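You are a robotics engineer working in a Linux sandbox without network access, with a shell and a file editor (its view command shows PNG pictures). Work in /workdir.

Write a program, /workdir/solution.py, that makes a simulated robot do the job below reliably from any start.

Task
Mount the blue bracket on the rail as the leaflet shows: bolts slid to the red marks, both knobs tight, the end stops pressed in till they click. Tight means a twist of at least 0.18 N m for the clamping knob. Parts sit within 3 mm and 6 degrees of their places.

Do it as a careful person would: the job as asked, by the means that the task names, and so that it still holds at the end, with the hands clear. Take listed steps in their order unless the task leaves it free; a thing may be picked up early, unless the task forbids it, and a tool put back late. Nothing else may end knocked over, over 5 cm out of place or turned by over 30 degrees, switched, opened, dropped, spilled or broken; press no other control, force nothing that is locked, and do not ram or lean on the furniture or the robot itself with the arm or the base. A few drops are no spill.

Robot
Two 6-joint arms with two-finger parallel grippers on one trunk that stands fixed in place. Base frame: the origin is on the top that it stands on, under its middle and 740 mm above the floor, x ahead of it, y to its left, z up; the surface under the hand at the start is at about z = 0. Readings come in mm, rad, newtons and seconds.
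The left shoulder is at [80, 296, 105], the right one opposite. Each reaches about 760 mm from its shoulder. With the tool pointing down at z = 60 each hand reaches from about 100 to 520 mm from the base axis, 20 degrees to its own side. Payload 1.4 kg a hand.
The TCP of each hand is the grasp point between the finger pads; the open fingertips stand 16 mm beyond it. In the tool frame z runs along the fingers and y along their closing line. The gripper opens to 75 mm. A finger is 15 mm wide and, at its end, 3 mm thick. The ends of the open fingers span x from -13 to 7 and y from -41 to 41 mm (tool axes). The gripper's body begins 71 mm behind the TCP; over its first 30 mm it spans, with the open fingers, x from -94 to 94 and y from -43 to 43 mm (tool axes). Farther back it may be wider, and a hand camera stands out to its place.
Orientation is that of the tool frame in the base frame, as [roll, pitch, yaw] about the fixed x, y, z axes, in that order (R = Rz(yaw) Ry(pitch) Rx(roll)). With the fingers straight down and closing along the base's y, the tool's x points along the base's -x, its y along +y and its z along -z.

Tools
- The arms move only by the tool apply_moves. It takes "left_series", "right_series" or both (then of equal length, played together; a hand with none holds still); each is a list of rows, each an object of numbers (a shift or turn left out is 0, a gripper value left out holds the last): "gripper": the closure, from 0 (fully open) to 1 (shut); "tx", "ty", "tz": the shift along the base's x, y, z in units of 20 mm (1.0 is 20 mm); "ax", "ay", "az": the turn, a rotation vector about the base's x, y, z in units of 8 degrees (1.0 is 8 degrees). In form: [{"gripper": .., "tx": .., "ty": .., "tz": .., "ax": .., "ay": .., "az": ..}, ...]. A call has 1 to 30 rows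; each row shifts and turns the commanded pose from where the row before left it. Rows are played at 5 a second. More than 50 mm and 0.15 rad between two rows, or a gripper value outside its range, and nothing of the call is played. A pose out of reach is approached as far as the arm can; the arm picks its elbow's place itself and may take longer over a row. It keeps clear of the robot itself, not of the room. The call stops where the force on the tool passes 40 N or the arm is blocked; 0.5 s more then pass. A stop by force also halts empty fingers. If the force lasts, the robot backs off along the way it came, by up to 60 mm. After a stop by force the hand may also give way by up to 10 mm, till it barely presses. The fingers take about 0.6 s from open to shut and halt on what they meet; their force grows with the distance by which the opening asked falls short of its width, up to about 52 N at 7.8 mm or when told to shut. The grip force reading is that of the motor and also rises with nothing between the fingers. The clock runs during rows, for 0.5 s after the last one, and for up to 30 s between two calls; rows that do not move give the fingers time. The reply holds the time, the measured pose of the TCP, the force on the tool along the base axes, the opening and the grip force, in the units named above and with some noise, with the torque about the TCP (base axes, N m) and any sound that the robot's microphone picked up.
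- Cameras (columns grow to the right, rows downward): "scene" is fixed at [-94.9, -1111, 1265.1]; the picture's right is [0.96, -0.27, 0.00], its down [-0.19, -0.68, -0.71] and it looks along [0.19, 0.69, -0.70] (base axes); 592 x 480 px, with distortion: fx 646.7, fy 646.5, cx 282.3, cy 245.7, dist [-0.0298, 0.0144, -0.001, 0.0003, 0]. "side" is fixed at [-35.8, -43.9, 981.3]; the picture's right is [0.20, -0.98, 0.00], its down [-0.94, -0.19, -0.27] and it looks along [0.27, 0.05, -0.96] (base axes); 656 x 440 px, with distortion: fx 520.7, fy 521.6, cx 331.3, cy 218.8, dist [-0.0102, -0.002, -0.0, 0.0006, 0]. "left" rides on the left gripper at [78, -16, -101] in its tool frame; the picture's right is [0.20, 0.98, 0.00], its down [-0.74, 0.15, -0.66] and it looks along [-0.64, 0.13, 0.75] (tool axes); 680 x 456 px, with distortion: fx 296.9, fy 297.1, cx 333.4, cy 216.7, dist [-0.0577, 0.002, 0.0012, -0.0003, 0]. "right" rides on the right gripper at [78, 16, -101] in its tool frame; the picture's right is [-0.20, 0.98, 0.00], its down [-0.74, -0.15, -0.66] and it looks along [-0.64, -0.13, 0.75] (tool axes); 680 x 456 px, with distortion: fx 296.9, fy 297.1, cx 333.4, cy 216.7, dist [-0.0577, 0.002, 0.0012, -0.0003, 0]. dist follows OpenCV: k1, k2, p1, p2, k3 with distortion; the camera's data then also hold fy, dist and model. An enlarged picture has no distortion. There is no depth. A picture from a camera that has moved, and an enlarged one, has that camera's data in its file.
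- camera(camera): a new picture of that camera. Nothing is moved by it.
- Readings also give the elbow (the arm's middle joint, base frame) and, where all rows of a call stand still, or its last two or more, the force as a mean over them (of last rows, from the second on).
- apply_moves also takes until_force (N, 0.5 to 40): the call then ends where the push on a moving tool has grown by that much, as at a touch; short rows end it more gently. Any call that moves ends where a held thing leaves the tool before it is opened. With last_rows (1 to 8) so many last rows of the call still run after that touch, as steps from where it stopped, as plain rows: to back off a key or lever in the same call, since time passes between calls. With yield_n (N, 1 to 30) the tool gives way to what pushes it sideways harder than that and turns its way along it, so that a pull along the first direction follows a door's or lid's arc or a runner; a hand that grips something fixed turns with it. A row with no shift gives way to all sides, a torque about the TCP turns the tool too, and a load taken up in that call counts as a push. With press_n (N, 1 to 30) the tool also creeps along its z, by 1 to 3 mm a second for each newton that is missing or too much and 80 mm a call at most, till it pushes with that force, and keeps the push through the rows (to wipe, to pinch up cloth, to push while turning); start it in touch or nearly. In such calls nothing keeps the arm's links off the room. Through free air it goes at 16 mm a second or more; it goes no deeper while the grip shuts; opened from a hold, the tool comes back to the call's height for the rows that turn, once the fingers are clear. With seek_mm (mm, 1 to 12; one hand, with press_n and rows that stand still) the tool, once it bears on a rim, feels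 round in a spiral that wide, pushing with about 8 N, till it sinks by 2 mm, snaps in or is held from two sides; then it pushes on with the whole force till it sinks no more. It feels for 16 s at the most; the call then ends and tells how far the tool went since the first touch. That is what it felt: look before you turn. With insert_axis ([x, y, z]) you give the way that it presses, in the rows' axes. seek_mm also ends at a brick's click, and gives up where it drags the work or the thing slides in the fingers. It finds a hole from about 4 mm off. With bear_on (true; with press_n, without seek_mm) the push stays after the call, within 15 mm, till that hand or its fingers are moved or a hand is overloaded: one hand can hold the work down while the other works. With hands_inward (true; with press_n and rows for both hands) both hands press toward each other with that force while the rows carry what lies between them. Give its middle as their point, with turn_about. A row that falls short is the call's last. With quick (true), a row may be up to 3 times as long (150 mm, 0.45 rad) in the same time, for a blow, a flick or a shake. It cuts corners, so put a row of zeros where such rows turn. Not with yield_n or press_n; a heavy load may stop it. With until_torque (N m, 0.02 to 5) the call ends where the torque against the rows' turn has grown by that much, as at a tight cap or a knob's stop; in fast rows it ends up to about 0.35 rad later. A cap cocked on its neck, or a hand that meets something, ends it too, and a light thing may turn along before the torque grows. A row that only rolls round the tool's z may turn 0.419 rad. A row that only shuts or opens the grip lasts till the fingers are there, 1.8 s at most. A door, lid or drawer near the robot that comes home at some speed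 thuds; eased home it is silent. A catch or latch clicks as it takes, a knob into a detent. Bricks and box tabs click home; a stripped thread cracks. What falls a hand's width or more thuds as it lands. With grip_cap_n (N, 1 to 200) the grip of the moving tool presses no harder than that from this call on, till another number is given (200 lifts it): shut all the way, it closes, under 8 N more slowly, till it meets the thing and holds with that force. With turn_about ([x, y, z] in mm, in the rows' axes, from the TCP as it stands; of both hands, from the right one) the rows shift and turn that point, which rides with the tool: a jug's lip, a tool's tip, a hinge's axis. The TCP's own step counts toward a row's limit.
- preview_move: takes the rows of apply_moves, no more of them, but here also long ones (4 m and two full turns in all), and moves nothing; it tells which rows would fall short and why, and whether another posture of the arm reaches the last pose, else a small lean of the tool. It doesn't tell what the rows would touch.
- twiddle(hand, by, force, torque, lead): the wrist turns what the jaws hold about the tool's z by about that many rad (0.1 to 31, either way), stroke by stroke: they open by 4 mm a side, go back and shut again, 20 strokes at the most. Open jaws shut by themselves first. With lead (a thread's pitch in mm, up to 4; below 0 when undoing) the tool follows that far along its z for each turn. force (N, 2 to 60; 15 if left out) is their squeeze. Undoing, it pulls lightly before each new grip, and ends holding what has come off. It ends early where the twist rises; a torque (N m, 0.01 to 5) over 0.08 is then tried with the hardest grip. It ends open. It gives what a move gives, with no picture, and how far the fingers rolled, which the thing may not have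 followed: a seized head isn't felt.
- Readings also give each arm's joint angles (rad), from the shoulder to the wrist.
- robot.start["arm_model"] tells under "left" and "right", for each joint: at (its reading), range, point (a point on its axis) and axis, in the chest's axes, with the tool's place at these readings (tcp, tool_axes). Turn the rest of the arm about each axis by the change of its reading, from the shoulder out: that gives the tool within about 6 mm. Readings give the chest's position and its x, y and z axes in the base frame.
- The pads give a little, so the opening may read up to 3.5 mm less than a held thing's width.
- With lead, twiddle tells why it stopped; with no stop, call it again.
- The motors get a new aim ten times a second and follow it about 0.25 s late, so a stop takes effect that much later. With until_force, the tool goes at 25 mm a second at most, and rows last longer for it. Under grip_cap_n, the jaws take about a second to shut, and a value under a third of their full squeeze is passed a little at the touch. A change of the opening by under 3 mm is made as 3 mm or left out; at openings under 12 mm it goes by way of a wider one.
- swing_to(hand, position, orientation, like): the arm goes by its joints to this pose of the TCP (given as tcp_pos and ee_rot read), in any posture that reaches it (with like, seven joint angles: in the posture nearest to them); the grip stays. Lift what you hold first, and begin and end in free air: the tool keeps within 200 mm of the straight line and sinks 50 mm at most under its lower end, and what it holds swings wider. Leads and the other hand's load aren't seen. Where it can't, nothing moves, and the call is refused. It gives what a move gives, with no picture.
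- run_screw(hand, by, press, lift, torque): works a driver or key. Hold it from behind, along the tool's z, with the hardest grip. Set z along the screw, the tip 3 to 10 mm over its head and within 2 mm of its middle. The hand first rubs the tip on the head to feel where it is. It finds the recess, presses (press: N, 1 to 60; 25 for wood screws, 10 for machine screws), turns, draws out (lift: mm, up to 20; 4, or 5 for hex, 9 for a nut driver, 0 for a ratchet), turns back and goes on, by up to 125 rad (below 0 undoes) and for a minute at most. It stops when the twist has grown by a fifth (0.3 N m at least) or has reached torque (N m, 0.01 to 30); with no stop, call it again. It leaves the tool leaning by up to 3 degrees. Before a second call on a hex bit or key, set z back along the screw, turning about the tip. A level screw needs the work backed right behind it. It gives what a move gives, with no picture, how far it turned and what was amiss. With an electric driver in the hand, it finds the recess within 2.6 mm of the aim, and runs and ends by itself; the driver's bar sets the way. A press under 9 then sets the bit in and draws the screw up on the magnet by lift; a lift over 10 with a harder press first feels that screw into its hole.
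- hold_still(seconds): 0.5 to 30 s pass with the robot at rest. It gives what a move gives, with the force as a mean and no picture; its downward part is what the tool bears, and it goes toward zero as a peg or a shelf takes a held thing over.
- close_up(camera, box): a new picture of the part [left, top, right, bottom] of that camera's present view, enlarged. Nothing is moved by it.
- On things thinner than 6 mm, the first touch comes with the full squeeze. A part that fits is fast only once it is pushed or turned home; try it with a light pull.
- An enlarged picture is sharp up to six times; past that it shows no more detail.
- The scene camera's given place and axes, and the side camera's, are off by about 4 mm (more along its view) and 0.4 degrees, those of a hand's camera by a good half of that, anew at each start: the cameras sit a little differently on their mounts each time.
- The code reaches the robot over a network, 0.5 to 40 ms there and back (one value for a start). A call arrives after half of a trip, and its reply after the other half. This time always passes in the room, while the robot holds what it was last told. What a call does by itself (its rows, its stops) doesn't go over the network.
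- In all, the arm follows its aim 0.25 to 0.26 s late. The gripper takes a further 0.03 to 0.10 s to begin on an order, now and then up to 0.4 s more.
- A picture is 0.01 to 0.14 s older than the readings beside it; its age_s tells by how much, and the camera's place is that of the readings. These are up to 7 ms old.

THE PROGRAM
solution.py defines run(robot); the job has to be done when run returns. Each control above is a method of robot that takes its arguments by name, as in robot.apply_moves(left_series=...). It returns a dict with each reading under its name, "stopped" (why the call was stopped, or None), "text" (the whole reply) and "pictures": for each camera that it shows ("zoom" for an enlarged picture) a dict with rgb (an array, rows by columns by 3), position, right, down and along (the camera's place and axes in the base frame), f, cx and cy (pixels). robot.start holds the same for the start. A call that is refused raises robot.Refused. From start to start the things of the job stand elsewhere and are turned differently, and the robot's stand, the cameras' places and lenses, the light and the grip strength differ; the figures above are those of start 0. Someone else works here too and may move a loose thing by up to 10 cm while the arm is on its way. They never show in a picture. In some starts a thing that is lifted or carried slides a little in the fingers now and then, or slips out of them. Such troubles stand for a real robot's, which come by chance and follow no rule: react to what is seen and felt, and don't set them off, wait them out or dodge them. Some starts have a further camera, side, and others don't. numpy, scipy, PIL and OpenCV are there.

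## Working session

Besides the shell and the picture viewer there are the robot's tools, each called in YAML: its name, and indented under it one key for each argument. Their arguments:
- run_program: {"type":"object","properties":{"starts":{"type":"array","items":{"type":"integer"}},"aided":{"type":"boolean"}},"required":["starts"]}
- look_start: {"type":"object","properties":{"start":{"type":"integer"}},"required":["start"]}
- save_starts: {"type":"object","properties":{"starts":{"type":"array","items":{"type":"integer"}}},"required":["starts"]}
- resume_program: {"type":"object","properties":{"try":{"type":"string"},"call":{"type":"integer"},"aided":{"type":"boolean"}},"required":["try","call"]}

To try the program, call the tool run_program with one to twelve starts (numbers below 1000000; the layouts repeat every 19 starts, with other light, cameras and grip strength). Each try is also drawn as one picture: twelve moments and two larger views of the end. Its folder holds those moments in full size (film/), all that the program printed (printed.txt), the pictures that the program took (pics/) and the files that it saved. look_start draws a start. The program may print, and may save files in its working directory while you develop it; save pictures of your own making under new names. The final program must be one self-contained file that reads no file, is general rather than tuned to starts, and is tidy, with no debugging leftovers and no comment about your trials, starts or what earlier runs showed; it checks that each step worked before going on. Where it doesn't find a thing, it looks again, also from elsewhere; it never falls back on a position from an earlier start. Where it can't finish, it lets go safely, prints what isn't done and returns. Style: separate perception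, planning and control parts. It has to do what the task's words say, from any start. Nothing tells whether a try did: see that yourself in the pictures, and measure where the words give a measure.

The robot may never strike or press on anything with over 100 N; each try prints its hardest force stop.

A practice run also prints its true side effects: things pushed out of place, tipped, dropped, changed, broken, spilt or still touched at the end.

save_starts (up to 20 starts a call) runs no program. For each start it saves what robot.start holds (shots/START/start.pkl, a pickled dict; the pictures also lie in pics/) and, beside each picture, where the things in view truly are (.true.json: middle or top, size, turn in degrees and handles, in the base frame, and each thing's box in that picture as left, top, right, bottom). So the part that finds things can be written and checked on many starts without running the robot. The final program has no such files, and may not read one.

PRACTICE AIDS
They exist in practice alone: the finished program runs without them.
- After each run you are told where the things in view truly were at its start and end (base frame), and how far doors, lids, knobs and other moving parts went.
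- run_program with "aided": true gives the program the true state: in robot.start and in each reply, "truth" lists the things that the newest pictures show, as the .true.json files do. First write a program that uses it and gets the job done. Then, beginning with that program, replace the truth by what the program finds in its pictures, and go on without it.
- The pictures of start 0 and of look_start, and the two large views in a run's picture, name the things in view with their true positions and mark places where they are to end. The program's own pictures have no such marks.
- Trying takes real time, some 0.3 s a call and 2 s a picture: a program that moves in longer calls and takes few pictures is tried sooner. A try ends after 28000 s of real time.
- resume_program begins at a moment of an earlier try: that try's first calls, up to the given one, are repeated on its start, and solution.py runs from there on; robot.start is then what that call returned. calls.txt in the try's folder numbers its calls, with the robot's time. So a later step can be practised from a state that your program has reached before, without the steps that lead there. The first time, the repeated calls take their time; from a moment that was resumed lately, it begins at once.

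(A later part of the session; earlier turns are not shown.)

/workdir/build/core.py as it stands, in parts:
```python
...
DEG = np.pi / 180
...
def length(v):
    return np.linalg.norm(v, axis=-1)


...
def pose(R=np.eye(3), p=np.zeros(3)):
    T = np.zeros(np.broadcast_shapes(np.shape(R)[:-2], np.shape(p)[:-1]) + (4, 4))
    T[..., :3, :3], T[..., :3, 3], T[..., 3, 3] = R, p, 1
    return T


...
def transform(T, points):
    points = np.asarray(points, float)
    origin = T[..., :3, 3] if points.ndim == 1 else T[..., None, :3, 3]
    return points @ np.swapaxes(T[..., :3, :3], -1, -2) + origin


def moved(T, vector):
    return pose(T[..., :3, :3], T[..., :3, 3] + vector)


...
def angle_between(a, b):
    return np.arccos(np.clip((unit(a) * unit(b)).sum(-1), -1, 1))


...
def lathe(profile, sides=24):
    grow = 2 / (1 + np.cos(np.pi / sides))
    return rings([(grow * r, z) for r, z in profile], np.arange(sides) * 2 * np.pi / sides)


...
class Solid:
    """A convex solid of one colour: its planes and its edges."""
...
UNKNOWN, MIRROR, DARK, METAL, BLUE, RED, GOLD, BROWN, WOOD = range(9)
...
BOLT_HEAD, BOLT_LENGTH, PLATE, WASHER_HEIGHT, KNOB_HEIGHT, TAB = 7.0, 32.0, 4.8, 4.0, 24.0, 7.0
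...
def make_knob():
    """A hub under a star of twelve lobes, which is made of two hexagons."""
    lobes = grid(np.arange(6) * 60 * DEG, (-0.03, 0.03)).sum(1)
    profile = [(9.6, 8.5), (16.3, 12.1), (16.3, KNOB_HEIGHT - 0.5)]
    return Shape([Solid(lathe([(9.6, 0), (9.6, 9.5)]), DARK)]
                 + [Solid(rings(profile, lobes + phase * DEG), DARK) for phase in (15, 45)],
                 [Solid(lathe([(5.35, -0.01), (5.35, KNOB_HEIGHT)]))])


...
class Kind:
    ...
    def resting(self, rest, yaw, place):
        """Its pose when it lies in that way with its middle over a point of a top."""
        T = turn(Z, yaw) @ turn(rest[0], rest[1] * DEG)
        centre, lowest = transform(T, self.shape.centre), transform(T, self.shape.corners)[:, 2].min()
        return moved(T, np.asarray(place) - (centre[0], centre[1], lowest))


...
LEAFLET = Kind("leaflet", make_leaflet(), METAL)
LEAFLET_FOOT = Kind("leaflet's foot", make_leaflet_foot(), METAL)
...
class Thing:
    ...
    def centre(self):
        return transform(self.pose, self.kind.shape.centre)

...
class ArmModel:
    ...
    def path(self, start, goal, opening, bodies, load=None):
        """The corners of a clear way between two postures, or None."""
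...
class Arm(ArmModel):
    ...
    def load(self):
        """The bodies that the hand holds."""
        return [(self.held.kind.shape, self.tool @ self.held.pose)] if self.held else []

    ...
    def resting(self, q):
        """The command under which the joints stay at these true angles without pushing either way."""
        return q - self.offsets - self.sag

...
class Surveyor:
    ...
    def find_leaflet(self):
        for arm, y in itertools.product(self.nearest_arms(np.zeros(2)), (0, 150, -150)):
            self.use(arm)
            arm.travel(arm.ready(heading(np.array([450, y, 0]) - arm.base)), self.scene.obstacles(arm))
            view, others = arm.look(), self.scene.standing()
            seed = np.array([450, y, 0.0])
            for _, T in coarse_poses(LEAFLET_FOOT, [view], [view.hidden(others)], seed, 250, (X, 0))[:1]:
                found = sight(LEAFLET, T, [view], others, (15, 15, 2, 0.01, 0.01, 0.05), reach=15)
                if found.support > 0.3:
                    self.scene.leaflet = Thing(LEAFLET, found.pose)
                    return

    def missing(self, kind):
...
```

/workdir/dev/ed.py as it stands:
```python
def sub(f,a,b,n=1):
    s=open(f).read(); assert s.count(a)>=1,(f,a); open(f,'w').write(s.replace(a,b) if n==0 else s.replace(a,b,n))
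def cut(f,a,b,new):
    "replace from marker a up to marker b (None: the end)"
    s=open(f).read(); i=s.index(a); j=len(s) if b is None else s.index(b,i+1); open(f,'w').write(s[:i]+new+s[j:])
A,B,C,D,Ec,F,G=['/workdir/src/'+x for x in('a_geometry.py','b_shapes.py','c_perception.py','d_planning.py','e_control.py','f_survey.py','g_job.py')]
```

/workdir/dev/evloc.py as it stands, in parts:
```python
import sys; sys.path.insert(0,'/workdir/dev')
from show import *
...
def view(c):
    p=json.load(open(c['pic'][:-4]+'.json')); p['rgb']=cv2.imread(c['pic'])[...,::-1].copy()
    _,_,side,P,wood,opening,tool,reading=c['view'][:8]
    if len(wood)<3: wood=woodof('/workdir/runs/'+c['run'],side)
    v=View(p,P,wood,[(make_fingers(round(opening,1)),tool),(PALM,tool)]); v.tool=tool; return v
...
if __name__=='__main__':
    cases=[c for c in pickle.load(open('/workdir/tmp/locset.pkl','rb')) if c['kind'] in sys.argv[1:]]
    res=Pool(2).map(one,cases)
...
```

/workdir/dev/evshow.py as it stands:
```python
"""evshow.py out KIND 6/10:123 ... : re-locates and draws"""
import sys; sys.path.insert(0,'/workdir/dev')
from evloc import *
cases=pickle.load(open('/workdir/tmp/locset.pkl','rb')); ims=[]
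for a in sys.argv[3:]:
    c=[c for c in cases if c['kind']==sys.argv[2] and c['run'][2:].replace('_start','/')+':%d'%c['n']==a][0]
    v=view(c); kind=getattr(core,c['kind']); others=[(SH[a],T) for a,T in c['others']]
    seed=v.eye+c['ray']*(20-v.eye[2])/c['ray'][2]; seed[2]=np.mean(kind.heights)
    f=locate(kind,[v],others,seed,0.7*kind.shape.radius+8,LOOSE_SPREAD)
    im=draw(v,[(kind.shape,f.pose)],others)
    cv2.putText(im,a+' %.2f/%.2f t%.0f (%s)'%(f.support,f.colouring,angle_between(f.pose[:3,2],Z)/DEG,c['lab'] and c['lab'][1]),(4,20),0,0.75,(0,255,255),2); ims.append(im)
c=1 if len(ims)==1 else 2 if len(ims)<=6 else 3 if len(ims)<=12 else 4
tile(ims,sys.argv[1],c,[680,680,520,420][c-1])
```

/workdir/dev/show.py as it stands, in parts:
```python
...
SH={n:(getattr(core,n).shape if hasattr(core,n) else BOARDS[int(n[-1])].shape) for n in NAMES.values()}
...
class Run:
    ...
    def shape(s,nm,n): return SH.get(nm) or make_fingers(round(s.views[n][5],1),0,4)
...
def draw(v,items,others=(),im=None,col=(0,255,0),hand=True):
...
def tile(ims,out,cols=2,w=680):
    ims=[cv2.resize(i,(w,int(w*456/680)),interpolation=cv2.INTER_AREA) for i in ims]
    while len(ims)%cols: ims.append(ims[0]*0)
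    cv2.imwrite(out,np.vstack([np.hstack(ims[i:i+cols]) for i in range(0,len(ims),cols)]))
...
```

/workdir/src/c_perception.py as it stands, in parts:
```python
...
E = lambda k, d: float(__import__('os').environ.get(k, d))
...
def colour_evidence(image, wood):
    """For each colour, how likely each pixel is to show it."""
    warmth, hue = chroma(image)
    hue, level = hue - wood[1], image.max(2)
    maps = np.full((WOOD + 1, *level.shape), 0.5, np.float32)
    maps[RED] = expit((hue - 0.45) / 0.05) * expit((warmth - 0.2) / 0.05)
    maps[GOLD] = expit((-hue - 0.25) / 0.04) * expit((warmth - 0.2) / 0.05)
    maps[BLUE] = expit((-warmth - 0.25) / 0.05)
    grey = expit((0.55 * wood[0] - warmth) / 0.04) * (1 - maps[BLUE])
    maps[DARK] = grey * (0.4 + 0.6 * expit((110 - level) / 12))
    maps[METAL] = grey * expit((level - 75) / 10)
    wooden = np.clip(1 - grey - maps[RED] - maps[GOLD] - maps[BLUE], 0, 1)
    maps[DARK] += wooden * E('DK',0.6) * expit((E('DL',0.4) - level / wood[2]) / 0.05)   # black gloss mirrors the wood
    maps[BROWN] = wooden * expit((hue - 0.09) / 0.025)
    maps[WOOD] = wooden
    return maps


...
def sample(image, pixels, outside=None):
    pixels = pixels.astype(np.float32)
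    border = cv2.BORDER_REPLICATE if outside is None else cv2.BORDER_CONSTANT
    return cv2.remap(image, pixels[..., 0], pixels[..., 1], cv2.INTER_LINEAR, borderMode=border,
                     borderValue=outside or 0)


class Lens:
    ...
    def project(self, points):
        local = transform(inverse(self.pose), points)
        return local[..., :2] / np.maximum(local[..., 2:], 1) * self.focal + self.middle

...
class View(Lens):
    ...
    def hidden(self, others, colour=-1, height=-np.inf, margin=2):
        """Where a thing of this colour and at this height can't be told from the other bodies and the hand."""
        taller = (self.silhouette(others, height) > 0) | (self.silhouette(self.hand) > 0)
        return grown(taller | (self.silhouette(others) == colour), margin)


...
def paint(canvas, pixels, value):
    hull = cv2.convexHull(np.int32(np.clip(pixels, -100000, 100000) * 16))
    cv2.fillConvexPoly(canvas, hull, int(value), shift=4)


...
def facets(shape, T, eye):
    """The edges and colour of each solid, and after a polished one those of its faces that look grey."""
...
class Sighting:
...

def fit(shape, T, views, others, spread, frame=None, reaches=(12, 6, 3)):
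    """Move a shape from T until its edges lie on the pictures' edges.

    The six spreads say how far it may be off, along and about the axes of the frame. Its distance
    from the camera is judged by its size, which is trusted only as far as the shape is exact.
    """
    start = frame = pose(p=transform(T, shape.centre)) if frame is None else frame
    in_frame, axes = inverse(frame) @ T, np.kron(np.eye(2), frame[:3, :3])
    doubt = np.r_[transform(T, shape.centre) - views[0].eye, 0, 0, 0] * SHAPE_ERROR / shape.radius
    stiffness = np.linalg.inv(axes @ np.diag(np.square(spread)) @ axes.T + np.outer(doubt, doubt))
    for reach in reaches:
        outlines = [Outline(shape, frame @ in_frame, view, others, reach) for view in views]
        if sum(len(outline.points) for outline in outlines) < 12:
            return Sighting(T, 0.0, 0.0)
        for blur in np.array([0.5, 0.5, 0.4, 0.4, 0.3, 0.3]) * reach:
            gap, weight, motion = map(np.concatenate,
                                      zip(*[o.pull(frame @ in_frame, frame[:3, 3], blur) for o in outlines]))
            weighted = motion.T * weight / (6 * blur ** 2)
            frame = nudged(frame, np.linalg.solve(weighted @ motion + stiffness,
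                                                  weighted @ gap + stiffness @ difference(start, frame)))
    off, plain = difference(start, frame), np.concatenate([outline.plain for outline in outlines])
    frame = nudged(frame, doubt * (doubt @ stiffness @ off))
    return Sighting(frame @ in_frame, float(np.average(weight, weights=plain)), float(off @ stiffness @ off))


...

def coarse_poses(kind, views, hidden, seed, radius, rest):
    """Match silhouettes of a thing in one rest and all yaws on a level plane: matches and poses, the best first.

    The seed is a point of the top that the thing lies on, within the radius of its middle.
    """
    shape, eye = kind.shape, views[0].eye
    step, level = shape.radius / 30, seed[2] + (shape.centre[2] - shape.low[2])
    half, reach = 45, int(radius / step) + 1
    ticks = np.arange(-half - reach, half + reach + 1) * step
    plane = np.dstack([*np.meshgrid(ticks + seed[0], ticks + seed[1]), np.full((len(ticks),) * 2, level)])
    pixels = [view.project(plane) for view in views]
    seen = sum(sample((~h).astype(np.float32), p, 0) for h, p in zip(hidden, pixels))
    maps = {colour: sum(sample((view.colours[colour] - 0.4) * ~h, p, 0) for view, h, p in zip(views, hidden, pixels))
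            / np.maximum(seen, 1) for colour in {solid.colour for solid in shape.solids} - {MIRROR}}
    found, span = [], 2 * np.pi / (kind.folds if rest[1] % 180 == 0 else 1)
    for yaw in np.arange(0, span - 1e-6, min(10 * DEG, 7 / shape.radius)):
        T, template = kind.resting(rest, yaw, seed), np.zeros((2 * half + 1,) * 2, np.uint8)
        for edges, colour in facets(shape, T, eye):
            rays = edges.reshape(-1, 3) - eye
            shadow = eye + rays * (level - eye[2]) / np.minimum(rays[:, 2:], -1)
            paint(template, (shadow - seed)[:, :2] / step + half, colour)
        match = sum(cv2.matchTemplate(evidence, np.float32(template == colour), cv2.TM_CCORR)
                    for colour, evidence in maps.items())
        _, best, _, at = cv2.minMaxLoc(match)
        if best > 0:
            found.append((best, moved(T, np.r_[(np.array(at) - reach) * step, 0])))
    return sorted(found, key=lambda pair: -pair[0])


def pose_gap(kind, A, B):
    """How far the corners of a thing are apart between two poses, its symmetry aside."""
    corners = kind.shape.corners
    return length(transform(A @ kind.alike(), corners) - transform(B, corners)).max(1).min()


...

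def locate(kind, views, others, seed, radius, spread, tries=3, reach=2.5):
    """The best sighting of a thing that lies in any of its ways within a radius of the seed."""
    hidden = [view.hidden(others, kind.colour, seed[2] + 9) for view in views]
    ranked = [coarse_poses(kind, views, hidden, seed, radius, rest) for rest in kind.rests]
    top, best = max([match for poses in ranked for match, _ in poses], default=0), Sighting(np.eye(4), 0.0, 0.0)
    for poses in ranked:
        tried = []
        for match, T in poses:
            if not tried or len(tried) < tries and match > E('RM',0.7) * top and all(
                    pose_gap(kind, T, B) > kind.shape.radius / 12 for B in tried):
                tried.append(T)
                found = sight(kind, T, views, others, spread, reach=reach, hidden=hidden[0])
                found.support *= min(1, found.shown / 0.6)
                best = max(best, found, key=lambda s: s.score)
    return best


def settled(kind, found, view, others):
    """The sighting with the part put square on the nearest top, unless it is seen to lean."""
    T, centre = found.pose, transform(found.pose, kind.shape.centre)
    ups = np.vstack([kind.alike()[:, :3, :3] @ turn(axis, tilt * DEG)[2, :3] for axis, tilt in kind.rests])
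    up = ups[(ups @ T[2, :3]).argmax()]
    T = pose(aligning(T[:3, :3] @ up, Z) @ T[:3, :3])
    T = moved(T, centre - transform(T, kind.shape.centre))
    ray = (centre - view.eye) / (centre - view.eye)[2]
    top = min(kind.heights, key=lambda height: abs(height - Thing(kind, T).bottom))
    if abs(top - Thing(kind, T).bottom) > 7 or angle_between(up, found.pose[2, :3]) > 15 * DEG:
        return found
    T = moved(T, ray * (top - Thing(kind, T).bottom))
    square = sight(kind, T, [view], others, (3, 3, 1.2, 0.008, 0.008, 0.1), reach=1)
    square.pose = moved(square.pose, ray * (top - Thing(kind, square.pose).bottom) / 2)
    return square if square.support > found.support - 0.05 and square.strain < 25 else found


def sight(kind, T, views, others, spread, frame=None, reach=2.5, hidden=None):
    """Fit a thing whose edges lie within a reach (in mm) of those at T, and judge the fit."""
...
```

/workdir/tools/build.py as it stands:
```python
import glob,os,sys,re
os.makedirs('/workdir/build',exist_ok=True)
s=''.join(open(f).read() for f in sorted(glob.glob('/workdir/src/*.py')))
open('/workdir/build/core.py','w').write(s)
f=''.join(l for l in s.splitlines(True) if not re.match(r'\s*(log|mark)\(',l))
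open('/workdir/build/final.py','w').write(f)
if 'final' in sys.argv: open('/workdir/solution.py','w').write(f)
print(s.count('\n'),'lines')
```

View /workdir/tmp/a.png

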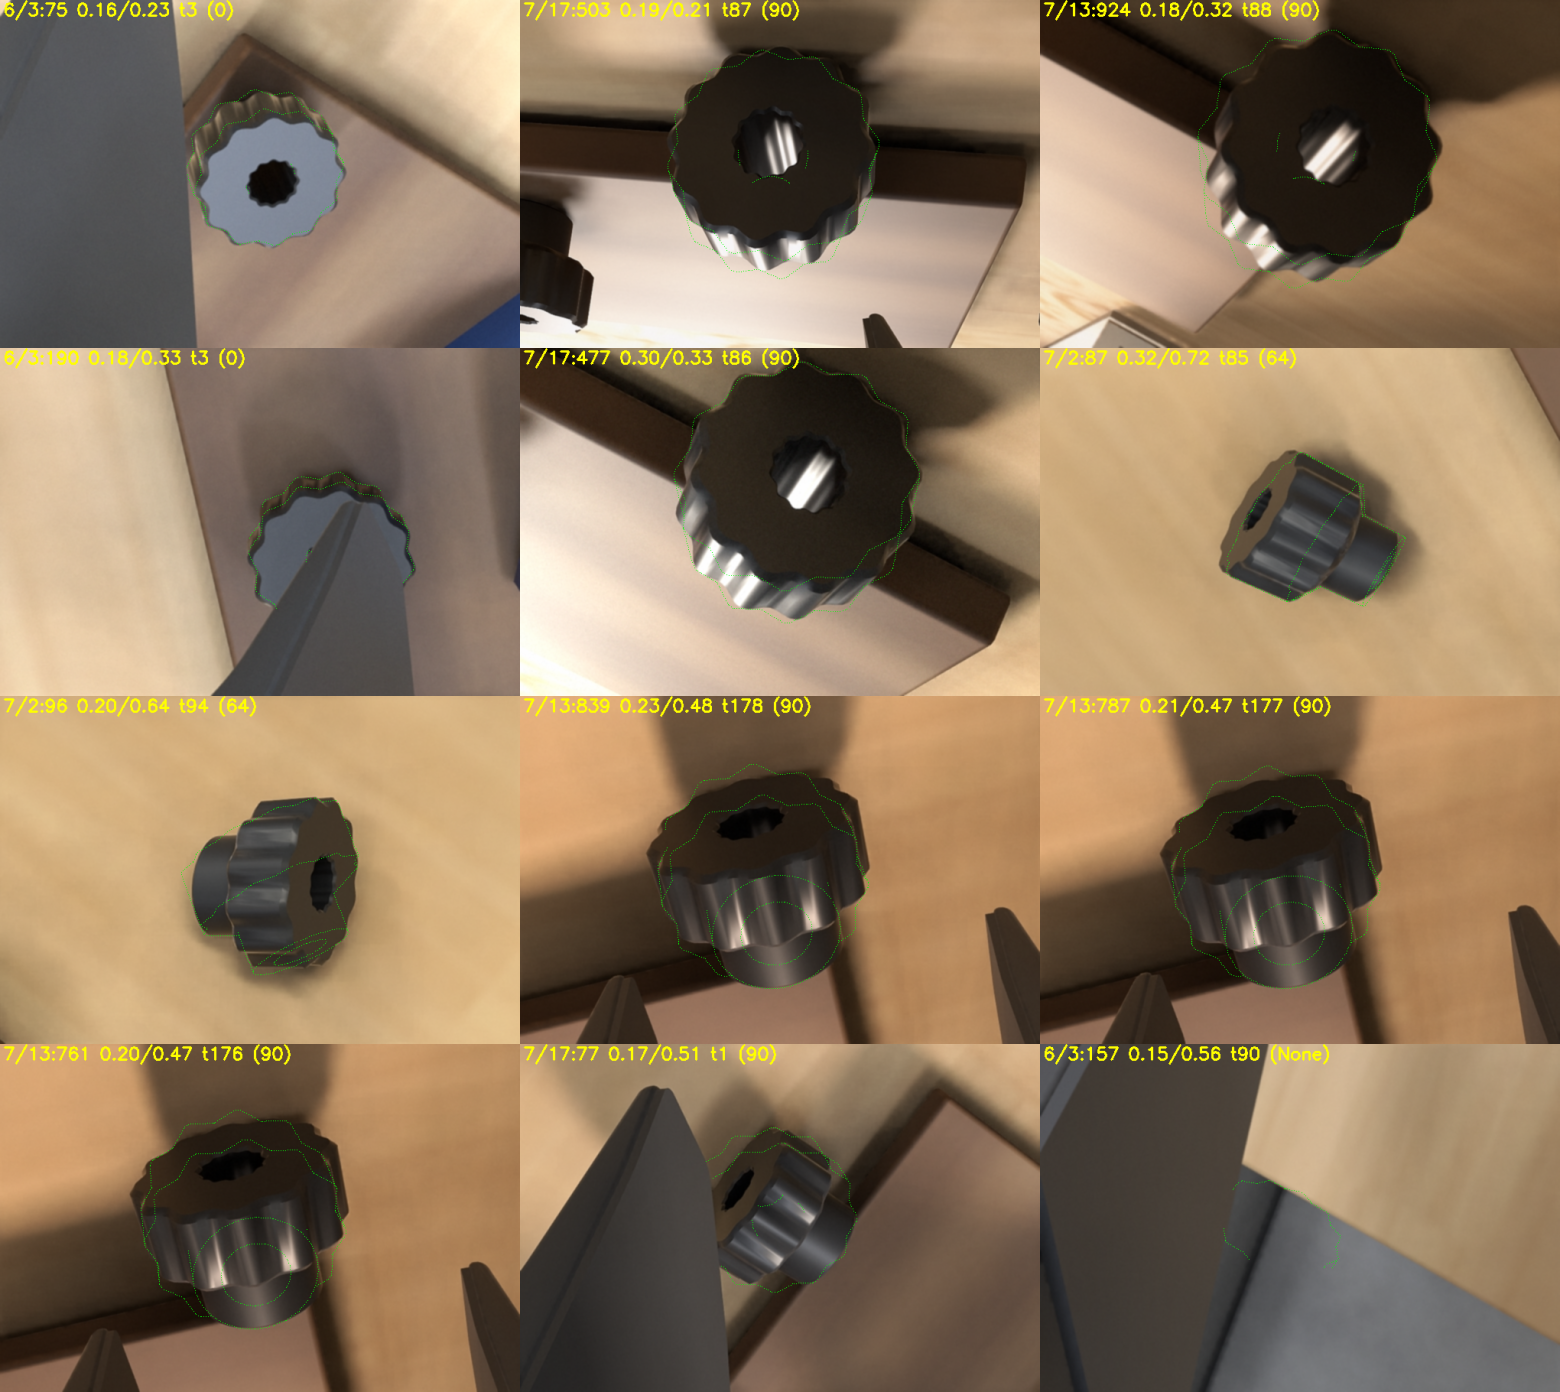

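```bash
cd /workdir && cat > tmp/e.py <<'EOF'
import sys; sys.path.insert(0,'/workdir/dev')
from evloc import *
cases=pickle.load(open('/workdir/tmp/locset.pkl','rb')); ims=[]
for a in sys.argv[1:]:
    c=[c for c in cases if c['kind']=='KNOB' and c['run'][2:].replace('_start','/')+':%d'%c['n']==a][0]
    v=view(c); kind=KNOB; others=[(SH[a],T) for a,T in c['others']]
    cen,t=c['lab']; rest=min(kind.rests,key=lambda r:abs(r[1]-t))
    seed=v.eye+c['ray']*(16-v.eye[2])/c['ray'][2]; seed[2]=0
    P=coarse_poses(kind,[v],[v.hidden(others)],seed,20,rest)
    fs=[sight(kind,T,[v],others,LOOSE_SPREAD,reach=4) for m,T in P]
    k=int(np.argmax([f.score for f in fs])); f=fs[k]; f=sight(kind,f.pose,[v],others,LOOSE_SPREAD,reach=1.5)
    im=draw(v,[(kind.shape,f.pose)],others)
    x,y=v.project(transform(f.pose,kind.shape.centre)); s=v.focal/length(cen-v.eye)*22
    im=cv2.warpAffine(im,np.array([[228/s,0,340-x*228/s],[0,228/s,228-y*228/s]]),(680,456))
    im=np.uint8(255*(im/255.)**0.7)
    cv2.putText(im,a+' rank %d %.2f/%.2f t%.0f (%s)'%(k,f.support,f.colouring,angle_between(f.pose[:3,2],Z)/DEG,t),(4,20),0,0.75,(0,255,255),2); ims.append(im)
tile(ims,'tmp/a.png',2,680)
EOF
python tmp/e.py 7/2:87 7/2:96 7/13:839 7/17:83 7/8:436 7/17:477
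```

```text
(no output)
```

View /workdir/tmp/a.png

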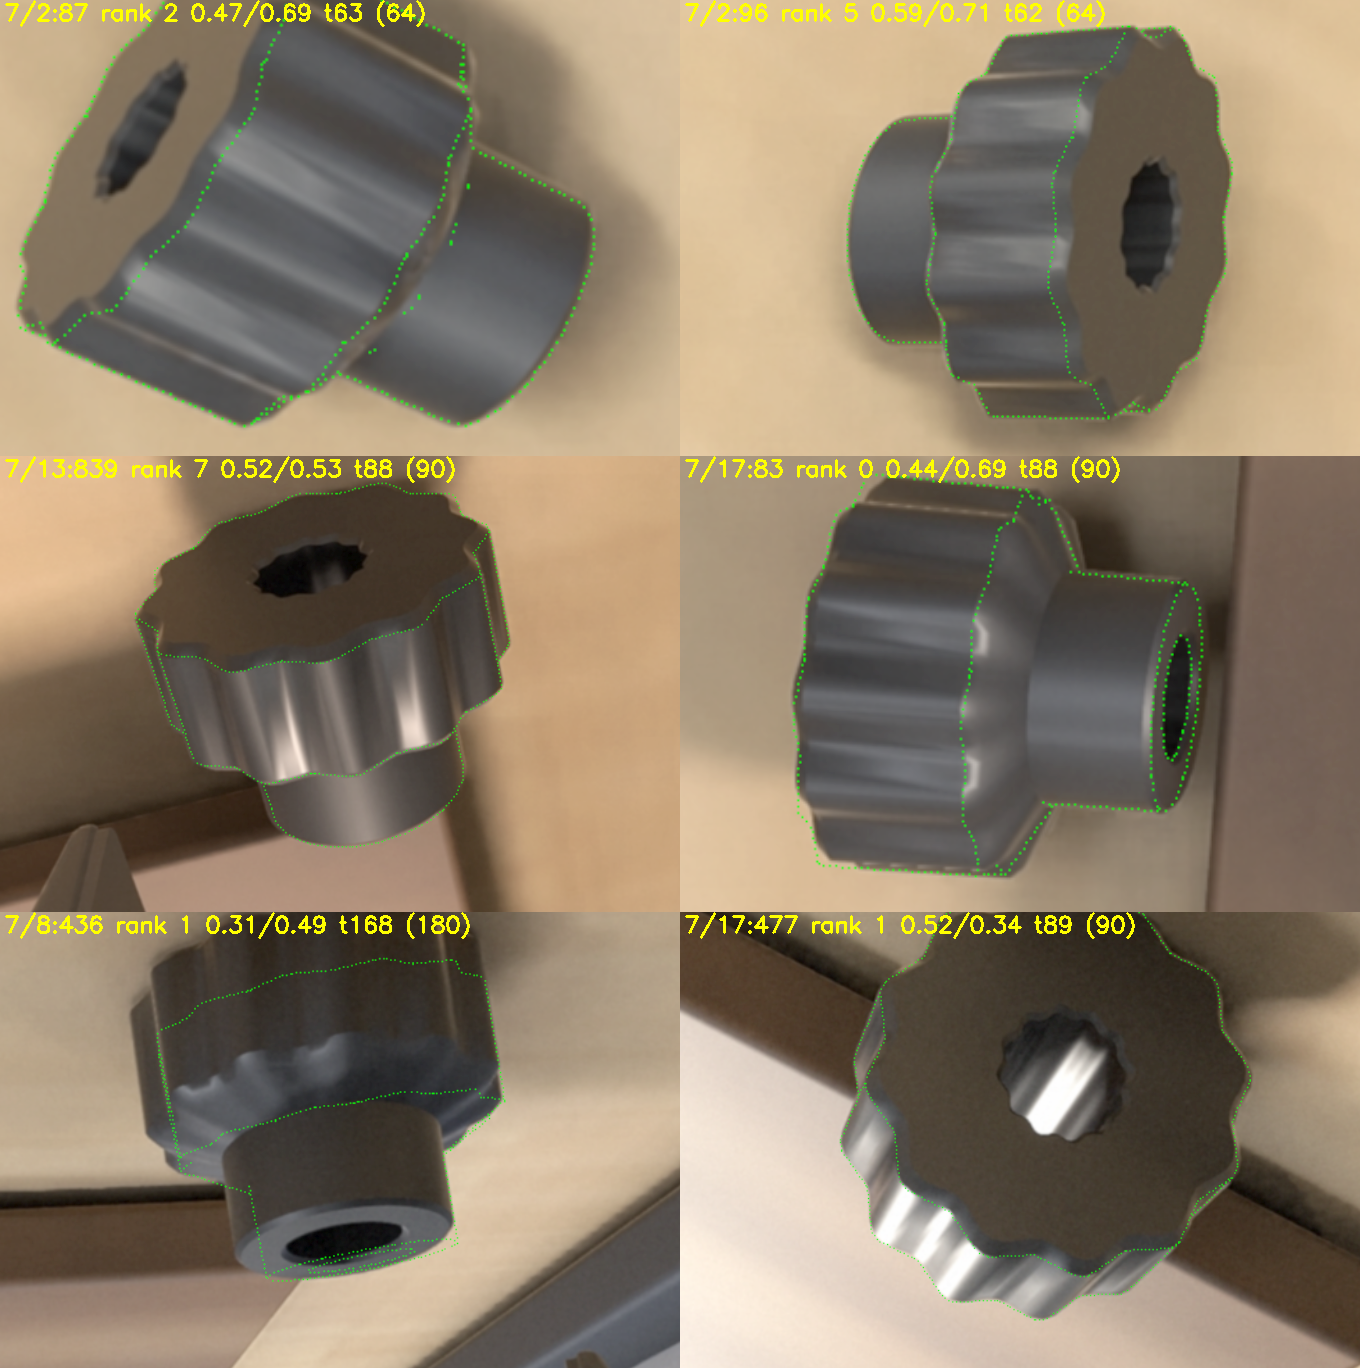

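```bash
cd /workdir && cat > tmp/e1.py <<'EOF'
import sys; sys.path.insert(0,'/workdir/dev')
from ed import *
sub(B,"[Solid(lathe([(5.35, -0.01), (5.35, KNOB_HEIGHT)]))])","[Solid(lathe([(5.35, -0.01), (5.35, KNOB_HEIGHT - 0.49)]))])")
cut(C,"def coarse_poses(","def pose_gap(",'''def edge_directions(image, faint):
    """Two maps that hold the doubled angle of the edge at each pixel, as a vector as long as the edge is clear."""
    image = cv2.GaussianBlur(np.float32(image), (0, 0), E('EB',1.0))
    down, right = np.gradient(np.atleast_3d(image), axis=(0, 1))
    xx, yy, xy = ((a * b).sum(2) for a, b in ((right, right), (down, down), (right, down)))
    return [xx_yy / (xx + yy + faint ** 2) for xx_yy in (xx - yy, 2 * xy)]


def coarse_poses(kind, views, hidden, seed, radius):
    """Match a thing's colours and edges on a level plane: for each rest, matches and poses, the best first.

    The seed is a point of the top that the thing lies on, within the radius of its middle.
    """
    shape, eye = kind.shape, views[0].eye
    colours = sorted({kind.colour} | {solid.colour for solid in shape.solids} - {MIRROR})
    step, level = shape.radius / 30, seed[2] + (shape.centre[2] - shape.low[2])
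    half, reach = 45, int(radius / step) + 1
    ticks = np.arange(-half - reach, half + reach + 1) * step
    plane = np.dstack([*np.meshgrid(ticks + seed[0], ticks + seed[1]), np.full((len(ticks),) * 2, level)])
    maps = seen = 0
    for view, covered in zip(views, hidden):
        pixels = view.project(plane)
        shown = sample(np.float32(~covered), pixels, 0)
        edges = edge_directions(np.log(sample(view.image, pixels) + 20), E('EF',0.06))
        maps = maps + shown * np.array([sample(view.colours[colour], pixels) - 0.4 for colour in colours] + edges)
        seen = seen + shown
    maps = maps / np.maximum(seen, 1)
    for rest in kind.rests:
        found, span = [], 2 * np.pi / (kind.folds if rest[1] % 180 == 0 else 1)
        for yaw in np.arange(0, span - 1e-6, min(10 * DEG, 7 / shape.radius)):
            T, canvas = kind.resting(rest, yaw, seed), np.zeros((2 * half + 1,) * 2, np.uint8)
            for edges, colour in facets(shape, T, eye):
                rays = edges.reshape(-1, 3) - eye
                shadow = eye + rays * (level - eye[2]) / np.minimum(rays[:, 2:], -1)
                paint(canvas, (shadow - seed)[:, :2] / step + half, colour)
            rim = edge_directions(np.dstack([canvas > UNKNOWN, canvas > MIRROR]), 0.3)
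            templates = np.float32([canvas == colour for colour in colours] + [E('EW',3) * part for part in rim])
            match = sum(cv2.matchTemplate(*pair, cv2.TM_CCORR) for pair in zip(maps, templates))
            _, best, _, at = cv2.minMaxLoc(match)
            found.append((best, moved(T, np.r_[(np.array(at) - reach) * step, 0])))
        yield sorted(found, key=lambda pair: -pair[0])


''')
sub(C,'''    ranked = [coarse_poses(kind, views, hidden, seed, radius, rest) for rest in kind.rests]
    top, best = max([match for poses in ranked for match, _ in poses], default=0), Sighting(np.eye(4), 0.0, 0.0)
    for poses in ranked:
        tried = []
        for match, T in poses:
            if not tried or len(tried) < tries and match > E('RM',0.7) * top and all(
                    pose_gap(kind, T, B) > kind.shape.radius / 12 for B in tried):
''','''    ranked, best = list(coarse_poses(kind, views, hidden, seed, radius)), Sighting(np.eye(4), 0.0, 0.0)
    least = E('RM',0.7) * max(poses[0][0] for poses in ranked)
    for poses in ranked:
        tried = []
        for match, T in poses:
            new = len(tried) < tries and all(pose_gap(kind, T, B) > kind.shape.radius / 12 for B in tried)
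            if new and match > least:
''')
sub(F,'''            seed = np.array([450, y, 0.0])
            for _, T in coarse_poses(LEAFLET_FOOT, [view], [view.hidden(others)], seed, 250, (X, 0))[:1]:
                found = sight(LEAFLET, T, [view], others, (15, 15, 2, 0.01, 0.01, 0.05), reach=15)
                if found.support > 0.3:
                    self.scene.leaflet = Thing(LEAFLET, found.pose)
                    return
''','''            _, T = next(coarse_poses(LEAFLET_FOOT, [view], [view.hidden(others)], np.array([450, y, 0.0]), 250))[0]
            found = sight(LEAFLET, T, [view], others, (15, 15, 2, 0.01, 0.01, 0.05), reach=15)
            if found.support > 0.3:
                self.scene.leaflet = Thing(LEAFLET, found.pose)
                return
''')
EOF
python tmp/e1.py && python tools/build.py && for e in "EW=3" "EW=6" "EW=1.5"; do echo $e; ( time env $e python dev/evloc.py KNOB ) 2>&1 | grep "KNOB [TWF]\|real" | cut -c1-190; done
```

```text
2302 lines
EW=3
KNOB T 135 score pct [0.46, 0.6, 0.67, 0.8] 7/17:576=0.26(0.18) 7/17:527=0.30(0.22) 7/17:503=0.31(0.23) 7/17:940=0.31(0.22) 7/13:924=0.32(0.21)
KNOB W 5 score pct [0.19, 0.28, 0.3, 0.41] 7/2:196=0.44(0.18) 7/9:765=0.30(0.15) 7/13:766=0.30(0.18) 7/17:697=0.28(0.20) 7/6:84=0.17(0.11)
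KNOB F 77 score pct [0.0, 0.0, 0.08, 0.36] 7/2:132=0.41(0.28) 6/5:76=0.40(0.33) 6/3:192=0.39(0.25) 6/3:157=0.36(0.12) 7/6:165=0.35(0.06) 7/6:164=0.32(0.04)
real	1m16.900s
EW=6
KNOB T 137 score pct [0.37, 0.58, 0.67, 0.8] 7/17:503=0.27(0.19) 7/17:940=0.28(0.20) 7/17:697=0.28(0.20) 7/17:576=0.29(0.21) 7/17:527=0.29(0.21)
KNOB W 3 score pct [0.29, 0.29, 0.3, 0.43] 7/2:196=0.44(0.18) 7/13:766=0.30(0.18) 7/9:765=0.29(0.15)
KNOB F 77 score pct [0.0, 0.02, 0.11, 0.37] 7/2:132=0.40(0.28) 6/5:76=0.40(0.33) 7/6:124=0.40(0.26) 6/3:192=0.39(0.25) 6/3:137=0.37(0.24) 7/6:165=0.35(0.06)
real	1m14.211s
EW=1.5
KNOB T 137 score pct [0.39, 0.59, 0.67, 0.8] 7/17:527=0.30(0.22) 7/17:940=0.31(0.22) 7/17:503=0.31(0.23) 7/13:766=0.31(0.20) 7/17:576=0.31(0.23)
KNOB W 3 score pct [0.18, 0.22, 0.27, 0.28] 7/17:697=0.28(0.19) 7/9:765=0.27(0.12) 7/6:84=0.17(0.11)
KNOB F 77 score pct [0.0, 0.0, 0.05, 0.33] 7/2:132=0.41(0.28) 6/3:192=0.39(0.25) 6/3:157=0.36(0.12) 7/6:165=0.36(0.06) 7/6:164=0.32(0.04) 7/2:97=0.32(0.00)
real	1m15.945s
```

```bash
cd /workdir && cat > tmp/e1.py <<'EOF'
import sys; sys.path.insert(0,'/workdir/dev')
from ed import *
cut(C,"def locate(","def settled(",'''def locate(kind, views, others, seed, radius, spread, tries=3, reach=2.5):
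    """The best sighting of a thing that lies in any of its ways within a radius of the seed."""
    def from_pose(T):
        found = sight(kind, T, views, others, spread, reach=reach, hidden=hidden[0])
        found.support *= min(1, found.shown / 0.6)
        return found

    hidden = [view.hidden(others, kind.colour, seed[2] + 9) for view in views]
    ranked, starts = list(coarse_poses(kind, views, hidden, seed, radius)), []
    least = 0.7 * max(poses[0][0] for poses in ranked)
    for poses in ranked:
        own = []
        for match, T in poses:
            if match > least and len(own) < tries and all(pose_gap(kind, T, B) > kind.shape.radius / 12 for B in own):
                own.append(T)
        starts += own
    if not starts:
        return Sighting(np.eye(4), 0.0, 0.0)
    best = best_of(map(from_pose, starts))
    again = from_pose(best.pose)
    again.strain += best.strain
    return best_of([best, again])


''')
sub(C,"def fit(shape,",'''def best_of(sightings):
    return max(sightings, key=lambda sighting: sighting.score)


def fit(shape,''')
sub(C,"E('EW',3)","2")
sub(C,"E('EF',0.06)","0.06")
sub(C,"E('EB',1.0)","1.0")
sub(C,"E('DK',0.6)","0.6")
sub(C,"E('DL',0.4)","0.4")
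EOF
python tmp/e1.py && python tools/build.py && time python dev/evloc.py BOLT KNOB STOP WASHER BRACKET | cut -c1-190
```

```text
2313 lines
BOLT T 113 score pct [0.6, 0.73, 0.81, 0.99] 7/7:141=0.54(0.30) 7/18:259=0.56(0.33) 7/7:585=0.58(0.32) 7/18:116=0.59(0.34) 7/18:110=0.59(0.38)
BOLT F 345 score pct [-0.0, 0.12, 0.33, 0.51] 7/13:74=0.84(0.57) 7/7:244=0.69(0.43) 7/18:239=0.67(0.39) 7/13:120=0.66(0.34) 6/5:74=0.64(0.36) 7/17:75=0.61(0.36)
KNOB T 137 score pct [0.49, 0.61, 0.68, 0.81] 7/13:766=0.36(0.25) 7/13:924=0.36(0.25) 6/3:190=0.39(0.25) 7/17:503=0.42(0.38) 7/17:940=0.43(0.38)
KNOB W 3 score pct [0.18, 0.23, 0.28, 0.32] 7/17:697=0.33(0.25) 7/9:765=0.28(0.14) 7/6:84=0.17(0.11)
KNOB F 77 score pct [-0.0, 0.0, 0.06, 0.39] 7/2:132=0.41(0.28) 6/3:157=0.41(0.18) 7/9:75=0.40(0.22) 6/3:192=0.39(0.25) 7/7:74=0.39(0.17) 7/6:165=0.36(0.06)
STOP T 45 score pct [0.94, 1.05, 1.08, 1.13] 7/9:1287=0.49(0.28) 7/1:1304=0.82(0.48) 7/18:92=0.94(0.60) 7/15:92=0.98(0.63) 6/0:92=1.03(0.67)
STOP W 8 score pct [0.68, 0.77, 0.82, 1.08] 7/6:1134=1.18(0.80) 7/10:1421=0.91(0.61) 7/10:1424=0.87(0.57) 7/10:1418=0.85(0.56) 7/10:1412=0.79(0.52) 7/10:1415=0.77(0.55)
STOP H 2 score pct [0.81, 0.82, 0.82, 0.84] 7/8:79=0.84(0.49) 7/1:84=0.81(0.50)
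WASHER T 66 score pct [0.82, 0.87, 0.91, 0.97] 7/12:117=0.70(0.46) 7/1:100=0.74(0.40) 6/0:113=0.79(0.51) 6/4:102=0.82(0.52) 7/10:110=0.84(0.55)
BRACKET T 20 score pct [0.73, 0.86, 1.02, 1.1] 7/6:302=0.57(0.40) 6/5:289=0.74(0.53) 7/10:621=0.79(0.44) 7/1:470=0.82(0.48) 6/5:82=0.85(0.56)
BRACKET F 11 score pct [0.44, 0.62, 0.92, 1.08] 7/2:74=1.09(0.72) 7/9:73=1.08(0.71) 7/17:76=1.06(0.70) 7/13:83=1.01(0.65) 7/10:75=0.98(0.62) 6/3:74=0.92(0.54)
real	4m15.036s
user	8m22.021s
sys	0m0.676s
```

```bash
cd /workdir && python dev/evshow.py tmp/a.png BOLT 7/7:141 7/18:259 7/7:585 7/18:116 7/13:74 7/7:244 7/18:239 7/13:120 6/5:74 7/17:75 7/18:110 7/7:563 && python dev/evshow.py tmp/b.png STOP 7/6:1134 7/10:1421 7/10:1412 7/10:1415 7/10:87 7/9:1287
```

```text
(no output)
```

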